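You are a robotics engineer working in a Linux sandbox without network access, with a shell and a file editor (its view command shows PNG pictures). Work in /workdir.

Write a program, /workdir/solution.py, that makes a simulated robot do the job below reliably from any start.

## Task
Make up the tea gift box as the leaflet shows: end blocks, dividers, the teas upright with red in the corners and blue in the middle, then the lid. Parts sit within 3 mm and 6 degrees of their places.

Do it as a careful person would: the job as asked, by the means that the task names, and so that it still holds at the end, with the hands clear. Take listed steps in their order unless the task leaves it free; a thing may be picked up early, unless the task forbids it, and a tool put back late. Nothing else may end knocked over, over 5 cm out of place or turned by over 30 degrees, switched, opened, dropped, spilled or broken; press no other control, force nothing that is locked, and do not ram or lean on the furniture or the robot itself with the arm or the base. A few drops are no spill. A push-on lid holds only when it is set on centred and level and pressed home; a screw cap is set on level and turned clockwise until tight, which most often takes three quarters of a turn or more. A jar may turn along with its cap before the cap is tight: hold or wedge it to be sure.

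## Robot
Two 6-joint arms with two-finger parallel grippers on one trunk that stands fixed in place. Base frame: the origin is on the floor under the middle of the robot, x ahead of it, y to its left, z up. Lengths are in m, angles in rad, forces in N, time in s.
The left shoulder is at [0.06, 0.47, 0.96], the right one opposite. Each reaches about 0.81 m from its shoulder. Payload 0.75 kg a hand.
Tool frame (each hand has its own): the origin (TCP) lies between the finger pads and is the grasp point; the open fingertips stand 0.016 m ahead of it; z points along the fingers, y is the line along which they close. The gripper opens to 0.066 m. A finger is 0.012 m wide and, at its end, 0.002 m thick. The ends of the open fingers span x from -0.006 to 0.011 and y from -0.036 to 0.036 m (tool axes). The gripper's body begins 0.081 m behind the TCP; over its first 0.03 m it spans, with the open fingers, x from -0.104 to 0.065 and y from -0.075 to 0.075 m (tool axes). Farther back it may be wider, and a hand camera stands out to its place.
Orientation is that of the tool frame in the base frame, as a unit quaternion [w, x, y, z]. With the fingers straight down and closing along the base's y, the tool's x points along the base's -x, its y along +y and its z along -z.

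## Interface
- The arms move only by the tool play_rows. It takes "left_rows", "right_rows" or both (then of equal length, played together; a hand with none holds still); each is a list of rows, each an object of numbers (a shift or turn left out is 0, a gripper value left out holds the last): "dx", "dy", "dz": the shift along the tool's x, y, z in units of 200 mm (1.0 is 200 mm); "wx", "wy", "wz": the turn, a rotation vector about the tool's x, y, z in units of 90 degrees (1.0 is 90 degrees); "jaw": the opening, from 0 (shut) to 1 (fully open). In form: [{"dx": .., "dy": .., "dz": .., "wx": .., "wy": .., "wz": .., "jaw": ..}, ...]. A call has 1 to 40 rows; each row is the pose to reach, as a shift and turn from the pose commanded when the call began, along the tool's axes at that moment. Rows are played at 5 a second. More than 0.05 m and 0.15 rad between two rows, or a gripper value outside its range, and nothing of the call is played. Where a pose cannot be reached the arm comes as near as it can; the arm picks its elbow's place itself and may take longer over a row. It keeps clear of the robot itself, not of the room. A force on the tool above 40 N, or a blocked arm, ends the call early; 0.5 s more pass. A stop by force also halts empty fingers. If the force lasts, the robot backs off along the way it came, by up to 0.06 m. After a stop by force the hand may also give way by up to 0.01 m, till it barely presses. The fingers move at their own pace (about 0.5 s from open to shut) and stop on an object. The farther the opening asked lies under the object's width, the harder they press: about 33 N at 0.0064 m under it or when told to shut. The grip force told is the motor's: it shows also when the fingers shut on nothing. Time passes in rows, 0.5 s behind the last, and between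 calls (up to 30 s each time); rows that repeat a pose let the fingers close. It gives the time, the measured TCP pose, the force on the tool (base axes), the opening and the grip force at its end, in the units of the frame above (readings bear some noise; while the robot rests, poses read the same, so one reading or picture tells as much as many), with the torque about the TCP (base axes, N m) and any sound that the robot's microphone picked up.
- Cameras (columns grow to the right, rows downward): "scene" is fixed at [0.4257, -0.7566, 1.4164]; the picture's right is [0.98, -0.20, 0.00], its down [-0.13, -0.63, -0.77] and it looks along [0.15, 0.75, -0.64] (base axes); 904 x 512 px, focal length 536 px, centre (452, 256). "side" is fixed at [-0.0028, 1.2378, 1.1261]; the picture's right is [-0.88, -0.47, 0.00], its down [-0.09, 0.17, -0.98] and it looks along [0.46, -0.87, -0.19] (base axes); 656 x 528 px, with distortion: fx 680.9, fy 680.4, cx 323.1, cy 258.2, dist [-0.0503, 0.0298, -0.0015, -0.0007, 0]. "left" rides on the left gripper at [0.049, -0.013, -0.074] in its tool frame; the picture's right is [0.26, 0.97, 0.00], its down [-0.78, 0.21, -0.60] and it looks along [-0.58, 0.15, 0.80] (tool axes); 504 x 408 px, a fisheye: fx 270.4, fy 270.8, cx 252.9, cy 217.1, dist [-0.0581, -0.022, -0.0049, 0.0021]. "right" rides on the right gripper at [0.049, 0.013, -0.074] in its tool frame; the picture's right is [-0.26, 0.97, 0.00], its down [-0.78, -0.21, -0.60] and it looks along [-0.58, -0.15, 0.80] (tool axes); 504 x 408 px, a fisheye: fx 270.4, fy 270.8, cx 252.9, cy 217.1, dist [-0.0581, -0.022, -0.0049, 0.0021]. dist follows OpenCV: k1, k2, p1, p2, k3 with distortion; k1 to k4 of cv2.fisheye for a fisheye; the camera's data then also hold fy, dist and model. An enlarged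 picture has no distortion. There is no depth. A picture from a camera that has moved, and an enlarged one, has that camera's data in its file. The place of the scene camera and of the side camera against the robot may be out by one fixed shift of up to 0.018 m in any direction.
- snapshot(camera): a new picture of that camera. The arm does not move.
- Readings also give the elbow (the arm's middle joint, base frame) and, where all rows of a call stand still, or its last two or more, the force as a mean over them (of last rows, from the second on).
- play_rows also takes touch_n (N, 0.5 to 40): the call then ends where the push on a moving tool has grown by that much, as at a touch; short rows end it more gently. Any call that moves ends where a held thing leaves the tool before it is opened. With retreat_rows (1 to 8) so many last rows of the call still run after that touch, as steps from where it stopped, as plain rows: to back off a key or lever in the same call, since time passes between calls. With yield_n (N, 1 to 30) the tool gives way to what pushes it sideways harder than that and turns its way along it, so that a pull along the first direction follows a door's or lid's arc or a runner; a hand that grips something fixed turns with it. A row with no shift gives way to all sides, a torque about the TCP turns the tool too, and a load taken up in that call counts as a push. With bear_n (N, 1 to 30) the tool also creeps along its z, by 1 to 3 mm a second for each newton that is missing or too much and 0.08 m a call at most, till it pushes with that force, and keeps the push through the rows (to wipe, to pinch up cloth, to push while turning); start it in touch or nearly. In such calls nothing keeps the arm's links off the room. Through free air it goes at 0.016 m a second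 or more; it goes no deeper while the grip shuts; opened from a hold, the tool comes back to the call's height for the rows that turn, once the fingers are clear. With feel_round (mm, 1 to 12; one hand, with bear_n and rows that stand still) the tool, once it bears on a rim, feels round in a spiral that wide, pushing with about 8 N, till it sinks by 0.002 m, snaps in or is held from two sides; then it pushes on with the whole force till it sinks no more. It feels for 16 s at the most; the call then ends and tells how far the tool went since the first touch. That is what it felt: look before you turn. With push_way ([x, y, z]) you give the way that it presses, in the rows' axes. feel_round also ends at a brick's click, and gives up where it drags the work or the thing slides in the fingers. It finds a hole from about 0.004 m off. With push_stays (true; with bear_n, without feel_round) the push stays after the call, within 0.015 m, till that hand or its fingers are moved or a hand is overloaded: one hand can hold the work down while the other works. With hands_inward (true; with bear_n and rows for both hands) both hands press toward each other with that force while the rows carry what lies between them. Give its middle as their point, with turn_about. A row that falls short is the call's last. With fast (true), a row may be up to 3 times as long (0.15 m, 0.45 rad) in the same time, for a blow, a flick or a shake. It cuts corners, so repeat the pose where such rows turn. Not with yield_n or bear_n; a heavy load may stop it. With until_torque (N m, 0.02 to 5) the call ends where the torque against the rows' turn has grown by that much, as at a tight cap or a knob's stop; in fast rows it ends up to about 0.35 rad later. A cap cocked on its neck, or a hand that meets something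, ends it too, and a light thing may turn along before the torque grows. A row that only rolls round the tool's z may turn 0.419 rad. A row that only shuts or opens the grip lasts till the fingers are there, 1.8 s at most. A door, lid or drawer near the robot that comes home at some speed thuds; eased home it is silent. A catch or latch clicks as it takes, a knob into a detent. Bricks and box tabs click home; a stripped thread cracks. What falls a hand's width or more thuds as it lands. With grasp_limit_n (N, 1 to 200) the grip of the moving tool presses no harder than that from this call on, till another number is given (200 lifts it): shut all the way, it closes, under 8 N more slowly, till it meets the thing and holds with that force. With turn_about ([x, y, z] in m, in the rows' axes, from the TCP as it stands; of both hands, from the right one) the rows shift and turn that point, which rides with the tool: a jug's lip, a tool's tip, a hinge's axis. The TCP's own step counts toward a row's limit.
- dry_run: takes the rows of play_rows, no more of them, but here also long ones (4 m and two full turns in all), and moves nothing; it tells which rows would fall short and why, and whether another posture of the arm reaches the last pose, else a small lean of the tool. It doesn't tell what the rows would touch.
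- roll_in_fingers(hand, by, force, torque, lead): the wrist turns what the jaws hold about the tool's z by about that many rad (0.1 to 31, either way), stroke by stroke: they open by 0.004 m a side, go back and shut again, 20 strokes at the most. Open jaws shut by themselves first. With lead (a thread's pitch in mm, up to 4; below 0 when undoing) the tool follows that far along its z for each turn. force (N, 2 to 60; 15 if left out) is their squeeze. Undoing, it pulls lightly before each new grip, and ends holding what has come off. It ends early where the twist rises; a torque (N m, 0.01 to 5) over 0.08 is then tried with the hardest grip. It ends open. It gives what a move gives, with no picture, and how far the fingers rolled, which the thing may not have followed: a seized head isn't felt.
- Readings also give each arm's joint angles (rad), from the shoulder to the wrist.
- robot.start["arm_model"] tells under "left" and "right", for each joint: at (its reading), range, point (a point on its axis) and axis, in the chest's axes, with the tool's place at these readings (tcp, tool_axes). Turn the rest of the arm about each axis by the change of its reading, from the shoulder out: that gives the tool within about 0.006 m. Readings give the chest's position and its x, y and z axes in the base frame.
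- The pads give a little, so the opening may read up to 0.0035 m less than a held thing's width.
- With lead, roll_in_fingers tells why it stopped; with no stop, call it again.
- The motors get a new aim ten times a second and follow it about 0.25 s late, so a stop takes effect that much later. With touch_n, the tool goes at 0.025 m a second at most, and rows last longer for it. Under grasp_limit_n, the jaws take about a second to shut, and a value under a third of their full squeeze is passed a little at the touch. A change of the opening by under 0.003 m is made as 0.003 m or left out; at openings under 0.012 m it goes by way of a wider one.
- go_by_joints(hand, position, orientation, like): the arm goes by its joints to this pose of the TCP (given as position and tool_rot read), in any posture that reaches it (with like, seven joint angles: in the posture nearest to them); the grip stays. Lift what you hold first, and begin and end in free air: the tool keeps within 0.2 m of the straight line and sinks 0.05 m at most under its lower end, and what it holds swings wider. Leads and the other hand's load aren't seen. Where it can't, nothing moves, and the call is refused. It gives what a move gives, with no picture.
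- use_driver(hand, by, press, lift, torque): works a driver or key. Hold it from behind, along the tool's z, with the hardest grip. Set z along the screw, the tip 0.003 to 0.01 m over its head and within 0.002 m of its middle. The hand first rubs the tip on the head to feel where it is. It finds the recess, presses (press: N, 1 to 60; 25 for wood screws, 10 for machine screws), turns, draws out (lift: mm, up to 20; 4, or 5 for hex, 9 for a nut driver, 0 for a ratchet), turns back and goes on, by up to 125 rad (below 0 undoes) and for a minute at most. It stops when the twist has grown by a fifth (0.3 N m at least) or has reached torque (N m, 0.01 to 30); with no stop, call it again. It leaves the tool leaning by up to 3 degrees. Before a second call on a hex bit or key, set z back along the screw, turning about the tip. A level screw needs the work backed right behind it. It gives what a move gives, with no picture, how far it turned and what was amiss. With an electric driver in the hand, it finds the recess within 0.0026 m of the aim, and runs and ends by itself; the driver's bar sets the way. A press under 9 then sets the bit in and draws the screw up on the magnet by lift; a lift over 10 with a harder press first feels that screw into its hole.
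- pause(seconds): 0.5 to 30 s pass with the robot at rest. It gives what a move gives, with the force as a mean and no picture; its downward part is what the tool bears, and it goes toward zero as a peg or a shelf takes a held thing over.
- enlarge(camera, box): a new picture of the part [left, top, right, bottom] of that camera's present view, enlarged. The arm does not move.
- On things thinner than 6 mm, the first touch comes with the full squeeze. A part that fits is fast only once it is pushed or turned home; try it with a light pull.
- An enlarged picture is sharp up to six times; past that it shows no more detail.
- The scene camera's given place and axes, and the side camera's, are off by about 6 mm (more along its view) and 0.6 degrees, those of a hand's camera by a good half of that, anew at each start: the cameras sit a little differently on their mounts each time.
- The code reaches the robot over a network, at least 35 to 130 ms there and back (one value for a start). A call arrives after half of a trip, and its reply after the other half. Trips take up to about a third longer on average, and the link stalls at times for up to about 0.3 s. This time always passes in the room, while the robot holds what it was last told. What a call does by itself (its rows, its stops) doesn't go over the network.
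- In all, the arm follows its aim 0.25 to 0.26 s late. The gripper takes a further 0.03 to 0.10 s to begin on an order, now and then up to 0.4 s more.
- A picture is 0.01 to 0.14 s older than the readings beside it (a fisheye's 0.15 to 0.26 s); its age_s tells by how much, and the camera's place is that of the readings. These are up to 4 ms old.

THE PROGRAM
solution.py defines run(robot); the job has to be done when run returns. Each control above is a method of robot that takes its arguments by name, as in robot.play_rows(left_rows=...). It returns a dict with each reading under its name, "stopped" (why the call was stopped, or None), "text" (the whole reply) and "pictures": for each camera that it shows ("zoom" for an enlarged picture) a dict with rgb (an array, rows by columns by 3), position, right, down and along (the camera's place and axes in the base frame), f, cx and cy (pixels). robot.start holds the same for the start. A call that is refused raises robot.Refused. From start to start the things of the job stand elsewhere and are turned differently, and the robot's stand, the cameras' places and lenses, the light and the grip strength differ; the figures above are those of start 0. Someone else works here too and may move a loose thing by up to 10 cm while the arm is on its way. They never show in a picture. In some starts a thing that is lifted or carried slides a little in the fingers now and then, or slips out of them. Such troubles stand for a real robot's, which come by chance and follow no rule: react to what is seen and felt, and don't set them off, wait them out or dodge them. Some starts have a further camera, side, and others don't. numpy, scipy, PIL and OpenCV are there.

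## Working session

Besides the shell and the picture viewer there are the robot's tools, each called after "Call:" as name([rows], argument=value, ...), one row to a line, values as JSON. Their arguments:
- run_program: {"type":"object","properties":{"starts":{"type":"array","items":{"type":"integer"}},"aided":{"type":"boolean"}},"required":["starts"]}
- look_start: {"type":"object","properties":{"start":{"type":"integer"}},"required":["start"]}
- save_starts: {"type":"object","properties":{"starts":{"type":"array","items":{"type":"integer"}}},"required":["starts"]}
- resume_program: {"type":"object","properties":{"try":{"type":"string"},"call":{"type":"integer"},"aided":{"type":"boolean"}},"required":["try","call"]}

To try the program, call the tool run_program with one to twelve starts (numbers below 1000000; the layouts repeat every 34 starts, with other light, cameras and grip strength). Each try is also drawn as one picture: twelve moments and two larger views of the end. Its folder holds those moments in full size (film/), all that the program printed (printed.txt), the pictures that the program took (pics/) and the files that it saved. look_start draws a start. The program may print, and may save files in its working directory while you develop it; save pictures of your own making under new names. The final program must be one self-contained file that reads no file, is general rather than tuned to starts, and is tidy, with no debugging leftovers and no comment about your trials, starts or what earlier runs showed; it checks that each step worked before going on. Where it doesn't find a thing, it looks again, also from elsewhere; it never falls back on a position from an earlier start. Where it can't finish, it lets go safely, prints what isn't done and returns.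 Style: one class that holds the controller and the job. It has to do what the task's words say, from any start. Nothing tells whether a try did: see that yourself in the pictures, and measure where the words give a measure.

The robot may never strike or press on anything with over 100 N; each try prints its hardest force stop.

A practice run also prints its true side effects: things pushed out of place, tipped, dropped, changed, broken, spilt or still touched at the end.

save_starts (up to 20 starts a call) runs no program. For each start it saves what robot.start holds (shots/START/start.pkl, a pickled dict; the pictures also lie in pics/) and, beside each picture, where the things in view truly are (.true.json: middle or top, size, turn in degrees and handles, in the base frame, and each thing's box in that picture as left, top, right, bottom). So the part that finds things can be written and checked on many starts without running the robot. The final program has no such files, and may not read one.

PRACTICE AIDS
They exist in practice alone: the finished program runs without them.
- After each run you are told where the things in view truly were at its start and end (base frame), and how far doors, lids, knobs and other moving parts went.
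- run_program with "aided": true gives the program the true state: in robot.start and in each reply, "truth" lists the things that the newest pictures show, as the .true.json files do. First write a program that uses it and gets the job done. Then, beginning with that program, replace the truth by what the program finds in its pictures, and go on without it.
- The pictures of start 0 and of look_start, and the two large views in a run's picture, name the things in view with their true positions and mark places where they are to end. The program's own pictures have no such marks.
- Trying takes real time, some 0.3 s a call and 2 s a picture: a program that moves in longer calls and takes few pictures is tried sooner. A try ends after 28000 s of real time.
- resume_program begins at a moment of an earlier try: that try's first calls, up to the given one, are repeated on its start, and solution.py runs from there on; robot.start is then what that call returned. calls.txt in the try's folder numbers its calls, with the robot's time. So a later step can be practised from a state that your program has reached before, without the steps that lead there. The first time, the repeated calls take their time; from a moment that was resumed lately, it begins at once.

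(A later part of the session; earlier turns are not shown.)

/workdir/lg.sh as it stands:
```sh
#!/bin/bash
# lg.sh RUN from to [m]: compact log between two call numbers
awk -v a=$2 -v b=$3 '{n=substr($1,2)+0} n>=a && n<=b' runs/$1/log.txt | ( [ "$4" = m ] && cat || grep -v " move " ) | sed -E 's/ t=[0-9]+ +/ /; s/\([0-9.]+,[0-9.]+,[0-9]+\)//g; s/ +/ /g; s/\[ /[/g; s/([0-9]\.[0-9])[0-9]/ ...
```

```bash
cd /workdir; cat src/35_grasps.py; cat tail_dev.py; ls runs/047_start176 runs/047_start176/film
```

```text
# ---------------------------------------------------------------- the job's places and grasps
# The work frame is the base frame with its origin raised to the bench top.

BENCH_HEIGHT = 0.74                         # a first guess; the pictures measure it
FLOOR, PITCH = 4 * MM, 47 * MM              # the box's floor, and from cell to cell
CLEAR = 80 * MM                             # what is carried passes over everything at this height
STAND_FRONT = 0.24                          # the robot's own stand is higher than the parts
PICTURE = [110, 30, 400, 300]               # the part of a hand camera's view that is used
TALL_PICTURE = [130, 0, 380, 280]           # the same with a divider in the hand
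TEAS, DIVIDERS = ('yellow', 'blue', 'red'), ('long', 'cross')
ON_END = lying_shape(SHAPES['block'], slab_shape(), 2)      # a flat block is righted by way of its end
LYING = {'block': lying_shape(ON_END, repeats=2), **{kind: lying_shape(SHAPES[kind]) for kind in TEAS}}
# Spots that stand out from what is a step to either side, and do not when the thing is turned round, in mm.
MARKS = {'block': (cuboid((4.2, 5.8), (-23.5, 23.5), (56,)), (0, 6.5, 0)),
         'rack': (cuboid((-23.5, 23.5), (-48, 16), (46,)), (6.5, 0, 0)),
         'yellow': (cuboid((11.4, 12.2, 13.0), (-3, 3), (41,)), (5, 0, 0)),
         **dict.fromkeys(('red', 'blue'), (cuboid((3, 6), range(-8, 9, 2), (41,)), (0, 4, 0)))}
COUNTS = {'box': 1, 'lid': 1, 'rack': 1, 'leaflet': 1, 'block': 2, 'red': 4, 'yellow': 4, 'blue': 1}
SURVEYS = {'left': np.array([(0.42, 0.10), (0.62, 0.10), (0.63, 0.38), (0.40, 0.36)]),
           'right': np.array([(0.48, 0.03), (0.42, -0.14), (0.64, -0.12), (0.65, -0.42), (0.40, -0.40)])}
PLACES = (
    [('block', flat(-side * 77.3 * MM, 0, math.pi * (side < 0), FLOOR)) for side in (1, -1)]
    + [('long', flat(0, side * PITCH / 2, 0, FLOOR)) for side in (1, -1)]
    + [('cross', flat(side * PITCH / 2, 0, math.pi / 2, FLOOR)) for side in (1, -1)]
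    + [('blue', flat(0, 0, 0, FLOOR))]
    + [('yellow', flat(i * PITCH, j * PITCH, 0, FLOOR)) for i, j in ((1, 0), (-1, 0), (0, 1), (0, -1))]
    + [('red', flat(i * PITCH, j * PITCH, 0, FLOOR)) for i in (1, -1) for j in (1, -1)]
    + [('lid', flat(0, 0, 0, 27 * MM))])
HIDING = slice(6, 11)                       # once these places are filled, the teas hide the dividers
SEATED = (1.2, 1.2, 0.6, 0.6, 0.6, 1.2)     # the doubt of a part's pose in its place
LIMIT = 3 * MM                              # how far a part may be off its place
MARGINS = {'block': 0.2 * MM, **dict.fromkeys(TEAS, 0.8 * MM)}      # nearer to the limit, it is centred again
LEANING = np.array([36 * MM, 0, 8 * MM, 0, -1, 0])      # the twist of a block that tips out over the box's wall
PHASES = (('block',), ('long',), ('cross',), TEAS + ('lid',))
UNREACHABLE = 60.0                          # a cost from which on a way of holding is ruled out
EXTRA_MOVE = 3.5                            # the cost of setting a part down on the way, or of a drag


def hand_points(opening):
    """Points on the outside of the fingers, the gripper's body and its cameras, in the tool's frame."""
    points = [(4 + x, side * (opening / MM / 2 + 1.25 + 0.452 * h), 16 - h) for side in (-1, 1)
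              for h in (0, 5, 10, 16, 24, 36, 50, 66) for x in (-5.1 - 0.357 * h, 0, 5.1 + 0.194 * h)]
    for xs, ys, zs in (((-20, 20), (-75, 75), (-81,)), ((35, 67), (-28, 0, 28), (-68, -95)),
                       ((-104, -70), (-25, 25), (-81, -120)), ((-40, 40), (-40, 40), (-190,))):
        points += list(cuboid(xs, ys, zs))
    return np.array(points) * MM


def carry_points(poses, points):
    """The points at each of an array of poses."""
    return np.swapaxes(poses[..., :3, :3] @ points.T + poses[..., :3, 3:], -1, -2)


def grip(width, opening, force, top, depth, yaws, tilts, weight, leans=(0,), offsets=(0,)):
    """How a part is held, in millimetres, newtons and degrees; weight is how much exactness it needs.

    The tool's poses are in the part's frame. Leaning and off-centre ones only serve to move it about the
    bench; held are the poses once the part has turned square to the fingers, and ends how it is set down.
    """
    def tools(ways):
        return np.array([flat(0, 0, yaw * DEG, (top - depth) * MM) @ shift(offset * MM)
                         @ pointing(0, tilt * DEG, lean * DEG) @ inv(PINCH) for yaw, tilt, lean, offset in ways])

    ways = np.array(list(itertools.product(yaws, tilts, leans, offsets)), float)
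    _, tilt, lean, offset = ways.T
    return Bag(width=width * MM, opening=opening * MM, force=force, weight=weight, tools=tools(ways),
               held=tools(ways * (1, 1, 0, 1)), ends=np.tile(np.eye(4), (len(ways), 1, 1)),
               centred=offset == 0, plain=(lean == 0) & (offset == 0) & (tilt < 45),
               cost=((tilt - 3) / 22) ** 2 + (tilt < 0) * 0.3 + (lean / 7) ** 2 + np.abs(offset) / 25)


def lying_grip(form, ahead, force, depth, yaws, leans, offsets):
    """A fallen part is held ahead of its middle and stood up, or else laid down where that can be done."""
    _, half, top = form.high / MM
    lying = grip(2 * half, JAW_SPAN / MM, force, top, depth, yaws, LYING_TILTS, 1.4, leans, offsets)
    tools, held = shift(ahead * MM) @ lying.tools, shift(ahead * MM) @ lying.held
    room = carry_points(inv(form.tipped) @ held, hand_points(JAW_SPAN))[..., 2].min(1)
    stands = lying.centred & (room > 10 * MM) & ((inv(form.tipped) @ held)[:, 2, 2] < -0.45)
    vars(lying).update(tools=np.r_[tools[stands], lying.tools], held=np.r_[held[stands], lying.held],
                       plain=np.r_[np.zeros(stands.sum(), bool), stands & lying.plain],
                       ends=np.r_[[inv(form.tipped)] * stands.sum(), lying.ends],
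                       cost=np.r_[lying.cost[stands], lying.cost + 3 * EXTRA_MOVE])
    return lying


def grip_of(thing):
    if not thing.form.upright:
        return GRIPS[thing.kind]
    return LYING_GRIPS['tea' if thing.kind in TEAS else 'on end' if thing.form is ON_END else 'flat']


def gate(level, play, search=(0, 0), aside=0.0, pitch=0.0, sway=0.0):
    """A rim or a gap that a part has to pass on its way in, in millimetres and degrees.

    level is the height of the middle of its foot there, play how far off it may be along its own axes, and
    search how far apart further tries are along the box's. It is held aside along its length and pitched,
    with one end or the other leading, and the wrist sways it about to feel for the gap.
    """
    return Bag(level=level * MM, play=np.array(play) * MM, search=np.array(search) * MM, sway=sway * DEG,
               offsets=[pose(rot_y(end * pitch * DEG), (end * aside * MM, 0, 0)) for end in (1, -1)])


TILTS = (-20, -10, 0, 7, 14, 21, 28)
FAR_TILTS = TILTS + (35, 42, 49, 56)
GRIPS = {'block': grip(16, 36, 26, 56, 12, (90, -90), FAR_TILTS, 1.2, (0, -15, 15, -28, 28, -39, 39), (0, -30, -52)),
         'long': grip(3, 16, 30, 36, 11, (0,), TILTS, 2.0),
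         'cross': grip(3, 16, 30, 36, 10, (0,), TILTS, 1.4),
         'red': grip(41, 62, 10, 52.5, 10, (0,), FAR_TILTS, 1.4, (0, -18, 18, -28, 28), (0, -9)),
         'yellow': grip(41, 62, 10, 52.5, 10, (0,), FAR_TILTS, 1.4),
         'lid': grip(22, 50, 30, 58, 12, range(0, 180, 20), TILTS + (35,), 1.5)}
GRIPS['blue'] = GRIPS['red']
TOP_GRIPS = {'block': grip(16, 22, 20, 56, 5, (90, -90), TILTS + (35,), 1.2, (0,), (-19, 19)),
             'yellow': grip(41, 46, 9, 52.5, 4.5, (0, 11), TILTS + (35,), 1.4),
             **dict.fromkeys(('red', 'blue'), grip(41, 46, 9, 52.5, 4.5, (0,), TILTS + (35,), 1.4))}
LYING_TILTS = (-48, -41, -34, -17, 0, 17, 34, 41, 48, 54)
LYING_GRIPS = {'tea': lying_grip(LYING['red'], 10, 10, 23.5, (0, 90, 180, 270), (0, -18, 18), (0, -9)),
               'flat': lying_grip(LYING['block'], 52, 26, 9, (0, 180), (0,), (0, -48)),
               'on end': lying_grip(ON_END, 14, 26, 18, (0, 180), (0,), (0,))}
GATES = {'block': [gate(40, (4, 3, 3), (2, 2))],
         'long': [gate(67.2, (1.2, 1.0, 2), (1.0, 0.5), pitch=-5, sway=2.2),
                  gate(54.3, (4, 4, 7), (0.8, 0.3), aside=-1.5, pitch=-5, sway=2.2)],
         'cross': [gate(40, (0.9, 0.9, 2), (0.6, 1.1)), gate(22, (2.5, 1.0, 3), (2.4, 0))],
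         **dict.fromkeys(TEAS, [gate(60, (1.5, 1.5, 3), (-1.5, 0.5)), gate(40, (0.8, 0.8, 2.5), (1.3, 1.5))])}
PROBE_DEPTH = 5.5 * MM
PROBES = ((0, 0), (1, 1), (1, -1), (-1, 1), (-1, -1), (0, 0))
BLOCK_ENTRY, BLOCK_SLANTS = shift(34 * MM), np.array([flat(36 * MM, 0, turn * DEG) for turn in (24, -24)])
WALL_PINCHES = np.array([shift(x * MM, y * MM, 28 * MM) @ pointing(yaw * DEG + turn, tilt * DEG) @ inv(PINCH)
                         for along in (-47, 0, 47) for side in (1, -1)
                         for x, y, yaw in ((along, side * 71.2, 0), (side * 87.2, along * 0.8, 90))
                         for turn in (0, math.pi) for tilt in (0, 12, 24, 34)])
WALL_COSTS = 8 * (1 + WALL_PINCHES[:, 2, 2])
SIDE_PINCHES = WALL_PINCHES[np.abs(WALL_PINCHES[:, 1, 1]) > 0.9]    # these stay free once the blocks are in
WALL_OPENING = 22 * MM


def symmetries(form):
    return np.array([flat(0, 0, 2 * math.pi * k / form.repeats) for k in range(form.repeats)])


def turned_like(T, wanted, repeats):
    """Of the poses in which a shape looks as at T, the one whose yaw is nearest to the wanted one's."""
    apart = yaw_of(wanted) - yaw_of(T)
    return T @ flat(0, 0, apart - wrap(apart, 2 * math.pi / repeats))


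def corners_of(form):
    return cuboid(*zip(form.low, form.high))


def footprint(form):
    """Points at most 25 mm apart over the rectangle that a shape covers."""
    xs, ys = (np.linspace(low, high, int((high - low) / 0.025) + 2) for low, high in zip(form.low[:2], form.high))
    return cuboid(xs, ys, (0,))


def distance_to(form, T, points):
    """About how far points are from a shape at pose T; below zero they are in it."""
    local = apply(inv(T), points)
    apart = np.maximum(form.low - local, local - form.high).max(-1)
    near = apart < 30 * MM
    heights = local[near] @ form.planes[:, :3].T + form.planes[:, 3]
    apart[near] = np.maximum.reduceat(heights, form.starts, axis=1).min(1) if near.any() else 0
    return apart


def flat_distance(form, poses, points):
    """How far the nearest of some points is from a shape's footprint, at each of an array of poses."""
    local = (points[:, :2] - poses[..., None, :2, 3]) @ poses[..., :2, :2]
    beyond = np.maximum(form.low[:2] - local, local - form.high[:2])
    return (np.linalg.norm(np.maximum(beyond, 0), axis=-1) + np.minimum(beyond.max(-1), 0)).min(-1)


def lifted(poses, height):
    poses = poses.copy()
    poses[..., 2, 3] += height
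    return poses


Setback = RuntimeWarning                    # a step went wrong, and the job goes on from what is seen




CFG = @CFG@


class Dev(TeaBoxJob):
    def say(s, *a):
        print(f"#{s.robot.n} t={s.reply['time']:.0f}", *a, file=open('log.txt', 'a'))

    def photograph(s, arm):
        p = super().photograph(arm)
        s.truth = s.robot.log[-1].get('truth')
        dump(s, f'look{s.robot.n:04d}', picture=p, arm=arm.name)
        return p

    def overview(s, point, radius):
        v = super().overview(point, radius)
        dump(s, f'look{s.robot.n:04d}', picture=s.robot.last['pictures']['zoom'], arm='scene')
        s.robot.notes = ['E:']
        return v

    def check(s, arm, view, thing):
        s.fits = []
        r = super().check(arm, view, thing)
        f = s.fits[-1] if s.fits else None
        if f or r is not None:
          s.robot.notes.append(f"{thing.kind[:3]}{ {True: '', False: '!NO', None: '?'}[r]}" + (f"({f.support:.2f},{f.cover:.1f},{f.share:.0f}){'*' * (len(s.fits) - 1)}" if f else ''))
        s.fits = []
        return r

    def fit_thing(s, *a, **k):
        f = super().fit_thing(*a, **k)
        getattr(s, 'fits', []).append(f)
        return f

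    def follow(s, arm, *a, **k):
        if s.robot.notes:
            s.say('   eye', ' '.join(s.robot.notes), s.held_text(arm))
        s.robot.notes = []
        r = super().follow(arm, *a, **k)
        s.say('   look', arm.name[0], ' '.join(s.robot.notes), s.held_text(arm))
        s.robot.notes = []
        return r

    def held_text(s, arm):
        for t in s.things:
            if t.parent is arm.hand:
                seat = getattr(s, 'seat', None)
                base = s.where(s.box) @ s.seat_of(t.kind, seat) if seat is not None else np.eye(4)
                return f'| in hand {untwist(inv(s.grasp @ PINCH) @ inv(t.pose) @ PINCH) / U6}' + (f' seat {untwist(inv(base) @ s.where(t)) / U6}' if seat is not None else '')
        return ''

    def play(s, arm, path, learn=0.35, opening=None):
        free = learn
        q0, lag = arm.q.copy(), arm.lag.copy()
        try:
            super().play(arm, path, learn, opening)
        finally:
            s.robot.moves.append(dict(n=s.robot.n, arm=arm.name, q0=q0, path=path, q=arm.q.copy(), cmd=arm_joints(arm.command), lag=lag, free=free))
            off = arm_pose(arm.q)[0] @ PINCH
            off = (off[:3, 3] - (arm_pose(path[-1])[0] @ PINCH)[:3, 3]) / MM
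            s.say('   move', arm.name[0], len(path), f'L{learn}', 'miss', off, 'F', s.reply[arm.name + '_ft_force'], s.reply.get('sound') or '')

    def set_jaws(s, arm, opening, **k):
        super().set_jaws(arm, opening, **k)
        s.say('   jaws', arm.name[0], f'{opening * 1e3:.0f} -> {arm.opening * 1e3:.1f}', s.reply[arm.name + '_grip_force'])

    def carry_out(s, m):
        if m.cost < 1e3:
            s.say('MOVE', m.thing.kind, m.arm.name, 'place', m.place if not m.thing.form.upright else 'UP' if m.target[2, 0] > .7 else 'TURN', f'cost {m.cost:.1f} tilt {math.acos(-m.grasp[2, 2]) / DEG:.0f}', s.where(m.thing)[:2, 3])
            s.grasp, s.seat = m.grasp, m.target if m.place is not None else None
        super().carry_out(m)

    def deliver(s):
        m = s.move
        if m.tries: s.say('NOTE again', m.tries)
        done = sum(map(bool, s.filled))
        if done in CFG.get('topple', []) and m.place is not None and done not in s.robot.toppled:
            s.robot.toppled.append(done)
            s.topple(m)
        super().deliver()
        s.say('DONE', m.thing.kind, untwist(inv(m.target) @ m.thing.pose) / U6 if m.place is not None else m.thing.pose[:2, 3])

    def topple(s, m):
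        arm, thing = m.arm, m.thing
        spots = s.free_spots(thing)
        tools = np.concatenate([spots @ pose(rot_y(a * DEG)) @ inv(thing.pose) for a in np.array((1, -1)) * (30 if thing.kind == 'block' else 62)])
        pts = s.outer_points(arm)
        tools[:, 2, 3] += 10 * MM - carry_points(tools, pts)[..., 2].min(1)
        cost = s.hold_costs(tools[None], 0.3)[s.arms.index(arm), 0] + 60 * (s.clearance(carry_points(tools, pts), [thing]) < 8 * MM)
        cost += 60 * (carry_points(tools, pts)[..., 0].min(1) < 0.24) + 60 * (np.linalg.norm(tools[:, :2, 3] - (0.06, 0.47 * arm.side), axis=1) > 0.6)
        tool = tools[np.argmin(cost + s.rng.uniform(0, 12, len(cost)))]
        s.say('NOTE topple', thing.kind, tool[:3, 3], cost.min())
        s.hover(arm, tool)
        s.glide(arm, tool)
        s.set_jaws(arm, JAW_SPAN)
        raise Setback('toppled on purpose')

    def recover(s):
        import sys
        s.say('SETBACK', sys.exc_info()[1])
        if isinstance(sys.exc_info()[1], ValueError):
            traceback.print_exc(limit=-2, file=sys.stdout)
        super().recover()

    def survey(s, arm, aims):
        s.say('SURVEY' if s.bench is None else 'NOTE survey', arm.name, len(aims), [t.kind for t in s.things if t.lost] if s.bench is not None else '')
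        super().survey(arm, aims)

    def view_box(s, arm, *a):
        r = super().view_box(arm, *a)
        s.say('VIEW', ' | '.join(f'{t.kind[:3]} {np.round(untwist(inv(turned_like(PLACES[i][1], t.pose, t.form.repeats)) @ t.pose) / U6, 1)}' for i, t in enumerate(s.filled) if t))
        if s.truth:
            tr = s.truth['things'] if isinstance(s.truth, dict) else s.truth
            box = [t for t in tr if t['name'] == 'tea gift box']
            if box:
                B = flat(*box[0]['centre'][:2], box[0]['yaw'] * DEG, .74)
                B = turned_like(B, s.box.pose, 2)
                out = []
                for t in tr:
                    p = apply(inv(B), t['centre']) / MM
                    if np.abs(p[:2]).max() < 90 and t is not box[0]:
                        out.append(f"{t['name'][:6]} {np.round(p, 1)} y{wrap(t['yaw'] - yaw_of(B) / DEG, 90):.0f} t{t['tilt']}")
                s.say('TRUE', ' | '.join(out))
        return r

    def true_up(s, *a):
        s.say('NOTE true up')
        super().true_up(*a)

    def pass_gate(s, arm, thing, gate, *a):
        n = s.robot.n
        r = super().pass_gate(arm, thing, gate, *a)
        s.say('GATE', thing.kind, f'{gate.level * 1e3:.0f}', 'ok' if r else 'BLOCKED', f'calls {s.robot.n - n}')
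        return r

    def sink(s, arm, thing, seat, height):
        r = super().sink(arm, thing, seat, height)
        s.say('SINK', thing.kind, f'{height * 1e3:.0f}', 'ok' if r else 'BLOCKED')
        return r

    def trim(s, arm, thing, target, height):
        n, a = s.robot.n, (s.in_box(thing) - target)[:2, 3] / MM
        super().trim(arm, thing, target, height)
        s.say('TRIM', thing.kind, s.robot.n - n, a, (s.in_box(thing) - target)[:3, 3] / MM)

    def fit_lid(s, *a):
        r = super().fit_lid(*a)
        s.say('GATE lid', 'ok' if r else 'BLOCKED')
        return r

    def look_over(s):
        if not CFG.get('force'):
            return super().look_over()
        arm = s.nearest_arm(s.box)
        s.make_room(arm)
        s.setbacks = 0
        for thing in s.of_kind(*TEAS):
            s.loosen(thing, 0.3)
        for turn in (3, -3):
            s.view_box(arm, turn)
        s.centre(CFG['force'].pop(0))

    def centre(s, index):
        t = s.filled[index]
        s.say('NOTE centre', t.kind, index, (t.pose - PLACES[index][1])[:2, 3] / MM)
        s.seat = None
        super().centre(index)

    def take_hold(s, m, grip):
        s.grasp = m.grasp
        if grip is TOP_GRIPS.get(m.thing.kind):
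            T = m.thing.pose @ m.grasp
            s.say('NOTE top grip', m.arm.name, f'tilt {math.acos(-m.grasp[2, 2]) / DEG:.0f} closing', T[:2, 1])
        super().take_hold(m, grip)

    def snug(s, index):
        s.say('SNUG', index)
        super().snug(index)

    def drag(s, site):
        s.say('DRAG', s.box.pose[:2, 3], yaw_of(s.box.pose) / DEG, '->', site[:2, 3], yaw_of(site) / DEG)
        super().drag(site)
        s.say('DRAGGED', untwist(inv(site) @ s.box.pose) / U6)

    def side_evidence(s, arm, view, thing):
        e = super().side_evidence(arm, view, thing)
        s.say('SIDE', thing.kind, thing.pose[:2, 3], f'{yaw_of(thing.pose) / DEG:.0f} evidence {e:.1f}')
        return e

    def step(s):
        dump(s, f'step{s.robot.n:04d}')
        s.say('STEP', sum(t is not None for t in s.filled))
        super().step()


def run(robot):
    spy = Spy(robot)
    spy.moves, spy.notes, spy.toppled = [], [], []
    if CFG.get('resume'):
        d = pickle.load(open('/workdir/runs/' + CFG['resume'], 'rb'))
        job = Dev.__new__(Dev)
        vars(job).update(d['state'])
        job.robot, spy.n = spy, d['n']
        vars(job).setdefault('centred', []); vars(job).setdefault('ready', False)
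        job.robot.start, job.troubles = robot.snapshot(camera='scene'), (Setback, robot.Refused)
        for t in job.things:
            t.form = FULL_RACK if t.kind=='rack' and len(t.form.solids)>1 else SHAPES[t.kind] if not getattr(t.form,'upright',None) else ON_END if t.form.high[2]>0.1 else LYING[t.kind]
    else:
        job = Dev(spy)
    try:
        job.do_job()
    except Exception:
        traceback.print_exc(file=__import__('sys').stdout)
    finally:
        dump(job, 'end')
        pickle.dump(dict(log=spy.log, moves=spy.moves), open('log.pkl', 'wb'))
runs/047_start176:
calls.txt
film
film.png
log.pkl
log.txt
pics
printed.txt
solution.py
st

runs/047_start176/film:
00_0s.png
01_40s.png
02_73s.png
03_93s.png
04_129s.png
05_171s.png
06_214s.png
07_274s.png
08_339s.png
09_406s.png
10_501s.png
11_590s.png
```

```bash
cd /workdir; cat t_w.py; W=150 ./lg.sh 047_start176 403 452 m | grep move; python t_w.py 047_start176 368 408 416 451 506 531
```

```text
from dev import *
ims=[]
for p in sys.argv[2:]:
    job,d=load(f'runs/{sys.argv[1]}/st/look{int(p):04d}.pkl')
    arm=job.eye if d['arm']=='scene' else [a for a in job.arms if a.name==d['arm']][0]
    view=view_of(d['picture'],arm.gains) if arm is job.eye else job.enter(arm,d['picture'])
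    im=bgr(d['picture']); ims.append(wire(job,arm,view,im.copy(),(0,0,255)))
cv2.imwrite('v/one.png',np.hstack([cv2.resize(i,None,fx=640/i.shape[0],fy=640/i.shape[0]) for i in ims]))
#404 move l 1 L0.6 miss [-0.0 0.5 -0.4] F [-6.2, 8.1, 2.6] 
#405 move l 1 L0 miss [0.2 -0.3 1.7] F [0.5, -0.8, 4.4] 
#409 move l 3 L0 miss [-0.2 -2.8 5.0] F [-15.1, 21.1, 6.3] 
#413 move l 2 L0 miss [0.0 -2.8 4.5] F [-16.4, 21.6, 6.3] 
#419 move l 3 L0.3 miss [-0.1 0.7 -0.1] F [1.6, -2.2, -7.4] 
#420 move l 3 L0.2 miss [0.0 -1.1 3.1] F [16.9, -23.4, -2.0] 
#424 move l 2 L0.3 miss [0.1 1.0 -0.3] F [-2.7, 4.2, 3.5] 
#428 move l 1 L0.6 miss [0.3 -0.6 2.2] F [12.2, -17.6, -4.9] 
#429 move l 1 L0.3 miss [-0.7 -0.9 -0.1] F [3.6, -3.6, -7.8] 
#430 move l 1 L0.6 miss [0.1 0.5 0.0] F [-0.9, 1.4, 3.9] 
#431 move l 1 L0 miss [0.8 -0.5 0.2 ] F [0.7, -3.3, 3.8] 
#435 move l 1 L0.3 miss [-1.0 -0.4 -1.0] F [-16.5, 21.7, 0.5] 
#439 move l 1 L0.6 miss [0.6 -0.1 0.2 ] F [20.8, -27.3, -4.3] 
#440 move l 1 L0 miss [0.3 0.1 -1.3] F [4.3, -7.1, 2.3] 
#444 move l 3 L0 miss [1.9 -3.1 5.6 ] F [3.2, -5.3, 8.1] 
#448 move l 2 L0 miss [1.2 -3.2 5.6] F [2.4, -3.1, 6.5] 
```

View /workdir/v/one.png

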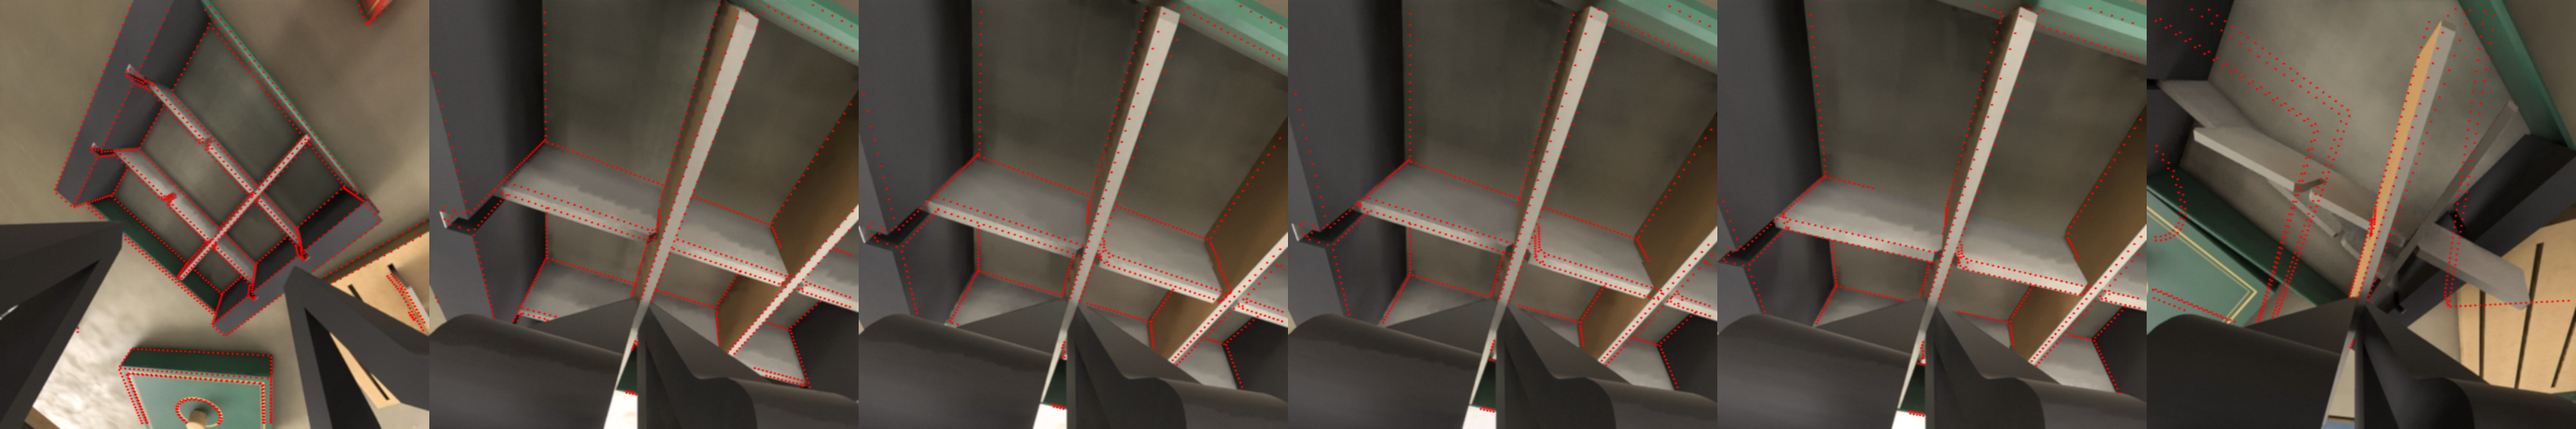

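```bash
cd /workdir; sed -n 405,420p runs/047_start176/calls.txt | cut -c1-200; W=220 ./lg.sh 047_start169 392 470 | grep -v "eye E" | cut -c1-170
cat > solution.py <<'E'
import numpy as np, cv2
def run(robot):
    for cam in ('scene', 'left'):
        r = robot.snapshot(camera=cam)
        tr = r['truth']
        tr = tr['things'] if isinstance(tr, dict) else tr
        for t in tr:
            if any(w in t['name'] for w in ('box', 'cross', 'divider', 'block', 'long')):
                print(cam, {k: t[k] for k in t if k not in ('box', 'size')})
    print(r['left_position'], r['left_tool_rot'])
    robot.enlarge(camera='left', box=[0, 0, 504, 408])
E
```

```text
405 474.1 s go_by_joints
406 475.2 s pause
407 475.2 s enlarge
408 475.3 s enlarge
409 476.7 s play_rows
410 477.7 s pause
411 477.8 s enlarge
412 477.9 s enlarge
413 479.1 s play_rows
414 480.1 s pause
415 480.1 s enlarge
416 480.3 s enlarge
417 481.5 s pause
418 482.5 s pause
419 483.9 s play_rows
420 485.0 s play_rows
#392 look l box** blo!NO* blo!NO* lon lon rac lid 
#392 VIEW blo [0.1 -0. 1.8 -0.3 -1.5 -0.5] | blo [1.5 -1.4 1.8 -0.1 -0.4 -0.3] | lon [1.4 -0.1 0.7 0.5 -0.1 0.4] | lon [1.8 0.4 -0.4 0.4 0. 0.4]
#392 DONE long [1.8 0.3 -0.4 0.4 0.0 0.4 ]
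#392 STEP 4
#392 MOVE cross left place 5 cost 0.2 tilt 0 [0.3 0.3]
#395 look l cro rac cro lid 
#398 look l cro rac cro 
#400 jaws l 0 -> 1.8 32.5
#403 look l cro rac cro | H [0.0 0.1 0.3 0.4 -0.0 -0.0] S [-130.0 -145.7 78.4 2.2 -0.8 34.4 ]
#407 look l box cro blo!NO* lon* lon* | H [1.2 0.1 0.2 0.1 1.9 -0.2] S [4.9 -3.4 74.6 -0.9 -1.9 -0.7]
#411 look l cro box** lon* lon!NO* blo!NO* blo!NO* | H [2.1 0.0 0.0 0.0 1.3 -0.1] S [0.1 0.4 45.4 -0.1 0.4 0.0]
#419 look l cro box** lon* lon?* blo!NO* blo!NO* | H [-4.7 -3.2 -20.5 -1.9 1.9 -0.9] S [-6.5 -1.5 8.1 -2.3 -0.4 -1.0]
#419 GATE cross 40 ok calls 12
#423 look l cro box** lon* lon!NO* blo!NO* blo!NO* | H [-4.2 -3.9 -23.6 -2.3 1.4 -0.7] S [-0.7 0.5 27.0 -0.4 0.6 0.0]
#429 look l cro box** lon* lon!NO* blo!NO* blo!NO* | H [-4.7 -4.3 -25.7 -2.5 2.1 -0.9] S [-1.6 -0.2 11.0 -0.5 -0.5 -2.6 ]
#429 GATE cross 22 ok calls 10
#433 look l cro* box** lon!NO* lon!NO* blo!NO* blo!NO* | H [-3.9 -3.7 -19.1 -4.4 4.5 -0.8 ] S [1.5 1.5 17.2 -1.1 -2.1 1.0]
#433 SINK cross 5 BLOCKED
#433 SETBACK the cross does not go in
#435 STEP 4
#435 NOTE again 1
#440 look l box cro blo!NO* lon lon* | H [-4.7 -4.1 -22.5 -3.2 4.0 -0.7] S [-2.1 -1.5 74.4 1.4 0.6 -1. ]
#444 look l cro box lon lon blo!NO* blo!NO* | H [-4.1 -3.8 -21.9 -2.8 3.4 -0.7] S [1.0 -1.1 48.2 0.6 0.6 0.5]
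#449 look l cro box lon* lon* blo!NO* blo!NO* | H [-4.1 -3.6 -21.3 -2.4 3.6 -0.6] S [-2.1 -0.4 30.8 0.2 0.1 -2.7]
#449 GATE cross 40 ok calls 9
#453 look l cro box lon lon blo!NO* blo!NO* | H [-3.8 -3.5 -21.4 -2.2 3.2 -0.5] S [2.0 -1.0 29.0 0.2 0.5 2.0]
#458 look l cro box lon* lon* blo!NO* blo!NO* | H [-3.6 -3.5 -21.2 -2.3 3.3 -0.5] S [0.9 0.3 15.3 0.2 -0.2 -0.8]
#458 GATE cross 22 BLOCKED calls 9
#462 look l cro box lon lon* blo!NO* blo!NO* | H [-3.7 -3.4 -21.3 -2.1 3.4 -0.5] S [-0.4 -2.3 30.3 0.1 -0.1 0.0]
#467 look l cro box** lon lon* blo!NO* blo!NO* | H [-4.2 -3.3 -21.3 -2.9 4.2 -0.2] S [0.5 -4.8 15.1 -0.5 -0.9 -0.3]
#467 GATE cross 22 BLOCKED calls 9
```

Call:
resume_program(try="047_start176", call=416, aided=true)

```text
start 176: the program crashed; ended at 480 s after 2 calls; force stops 0; side effects: tea cross is still touched; picture: runs/048_start176/film.png
truly, at the start (base frame, m): tea gift box middle [0.498, -0.017, 0.76], turned 87.0 degrees; grooved end block middle [0.577, -0.227, 0.768], turned 107.0 degrees; grooved end block middle [0.646, -0.42, 0.768], turned -111.0 degrees; long divider middle [0.31, 0.214, 0.768], turned -81.0 degrees; cross divider middle [0.342, 0.219, 0.768], turned -81.0 degrees; long divider middle [0.374, 0.225, 0.768], turned -81.0 degrees; cross divider middle [0.405, 0.23, 0.768], turned -81.0 degrees; little tea carton middle [0.367, -0.303, 0.766], turned -108.0 degrees; tea tube middle [0.316, -0.227, 0.766], turned -57.0 degrees; little tea carton middle [0.51, -0.38, 0.766], turned 112.0 degrees; tea tube middle [0.345, -0.522, 0.766], turned -27.0 degrees; little tea carton middle [0.383, -0.437, 0.766], turned 27.0 degrees; tea tube middle [0.289, -0.38, 0.766], turned -72.0 degrees; little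 tea carton middle [0.363, -0.032, 0.766], turned -112.0 degrees; tea tube middle [0.42, -0.194, 0.766], turned 87.0 degrees; little tea carton middle [0.604, -0.541, 0.766], turned -115.0 degrees
truly, at the end (base frame, m): tea gift box middle [0.452, 0.028, 0.76], turned 108.0 degrees; grooved end block middle [0.428, 0.101, 0.772], turned 108.0 degrees; grooved end block middle [0.475, -0.047, 0.772], turned -72.0 degrees; long divider middle [0.474, 0.035, 0.762], turned -72.0 degrees; cross divider middle [0.459, 0.004, 0.764], turned 20.0 degrees; long divider middle [0.43, 0.019, 0.762], turned -72.0 degrees; cross divider middle [0.445, 0.049, 0.762], turned 19.0 degrees; little tea carton middle [0.367, -0.303, 0.766], turned -108.0 degrees; tea tube middle [0.316, -0.227, 0.766], turned -57.0 degrees; little tea carton middle [0.51, -0.38, 0.766], turned 112.0 degrees; tea tube middle [0.345, -0.522, 0.766], turned -27.0 degrees; little tea carton middle [0.383, -0.437, 0.766], turned 27.0 degrees; tea tube middle [0.289, -0.38, 0.766], turned -72.0 degrees; little tea carton middle [0.306, -0.026, 0.766], turned -83.0 degrees; tea tube middle [0.42, -0.194, 0.766], turned 87.0 degrees; little tea carton middle [0.604, -0.541, 0.766], turned -115.0 degrees
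scene {'name': 'tea gift box', 'centre': [0.452, 0.028, 0.76], 'yaw': 108.0, 'tilt': 0, 'foot_top_z': [0.74, 0.78]}
scene {'name': 'grooved end block', 'centre': [0.428, 0.101, 0.772], 'yaw': 108.0, 'tilt': 0, 'foot_top_z': [0.744, 0.8]}
scene {'name': 'grooved end block', 'centre': [0.475, -0.047, 0.772], 'yaw': -72.0, 'tilt': 0, 'foot_top_z': [0.744, 0.8]}
scene {'name': 'long divider', 'centre': [0.474, 0.035, 0.762], 'yaw': -72.0, 'tilt': 0, 'foot_top_z': [0.744, 0.78]}
scene {'name': 'cross divider', 'centre': [0.459, 0.004, 0.764], 'yaw': 20.0, 'tilt': 2, 'foot_top_z': [0.744, 0.784]}
scene {'name': 'long divider', 'centre': [0.43, 0.019, 0.762], 'yaw': -72.0, 'tilt': 0, 'foot_top_z': [0.744, 0.78]}
scene {'name': 'cross divider', 'centre': [0.445, 0.049, 0.762], 'yaw': 19.0, 'tilt': 0, 'foot_top_z': [0.744, 0.78]}
left {'name': 'tea gift box', 'centre': [0.452, 0.028, 0.76], 'yaw': 108.0, 'tilt': 0, 'foot_top_z': [0.74, 0.78]}
left {'name': 'grooved end block', 'centre': [0.428, 0.101, 0.772], 'yaw': 108.0, 'tilt': 0, 'foot_top_z': [0.744, 0.8]}
left {'name': 'grooved end block', 'centre': [0.475, -0.047, 0.772], 'yaw': -72.0, 'tilt': 0, 'foot_top_z': [0.744, 0.8]}
left {'name': 'long divider', 'centre': [0.474, 0.035, 0.762], 'yaw': -72.0, 'tilt': 0, 'foot_top_z': [0.744, 0.78]}
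left {'name': 'cross divider', 'centre': [0.459, 0.004, 0.764], 'yaw': 20.0, 'tilt': 2, 'foot_top_z': [0.744, 0.784]}
left {'name': 'long divider', 'centre': [0.43, 0.019, 0.762], 'yaw': -72.0, 'tilt': 0, 'foot_top_z': [0.744, 0.78]}
left {'name': 'cross divider', 'centre': [0.445, 0.049, 0.762], 'yaw': 19.0, 'tilt': 0, 'foot_top_z': [0.744, 0.78]}
Traceback (most recent call last):
  File "solution.py", line 10, in run
    print(r['left_position'], r['left_tool_rot'])
          ~^^^^^^^^^^^^^^^^^
KeyError: 'left_position'
```

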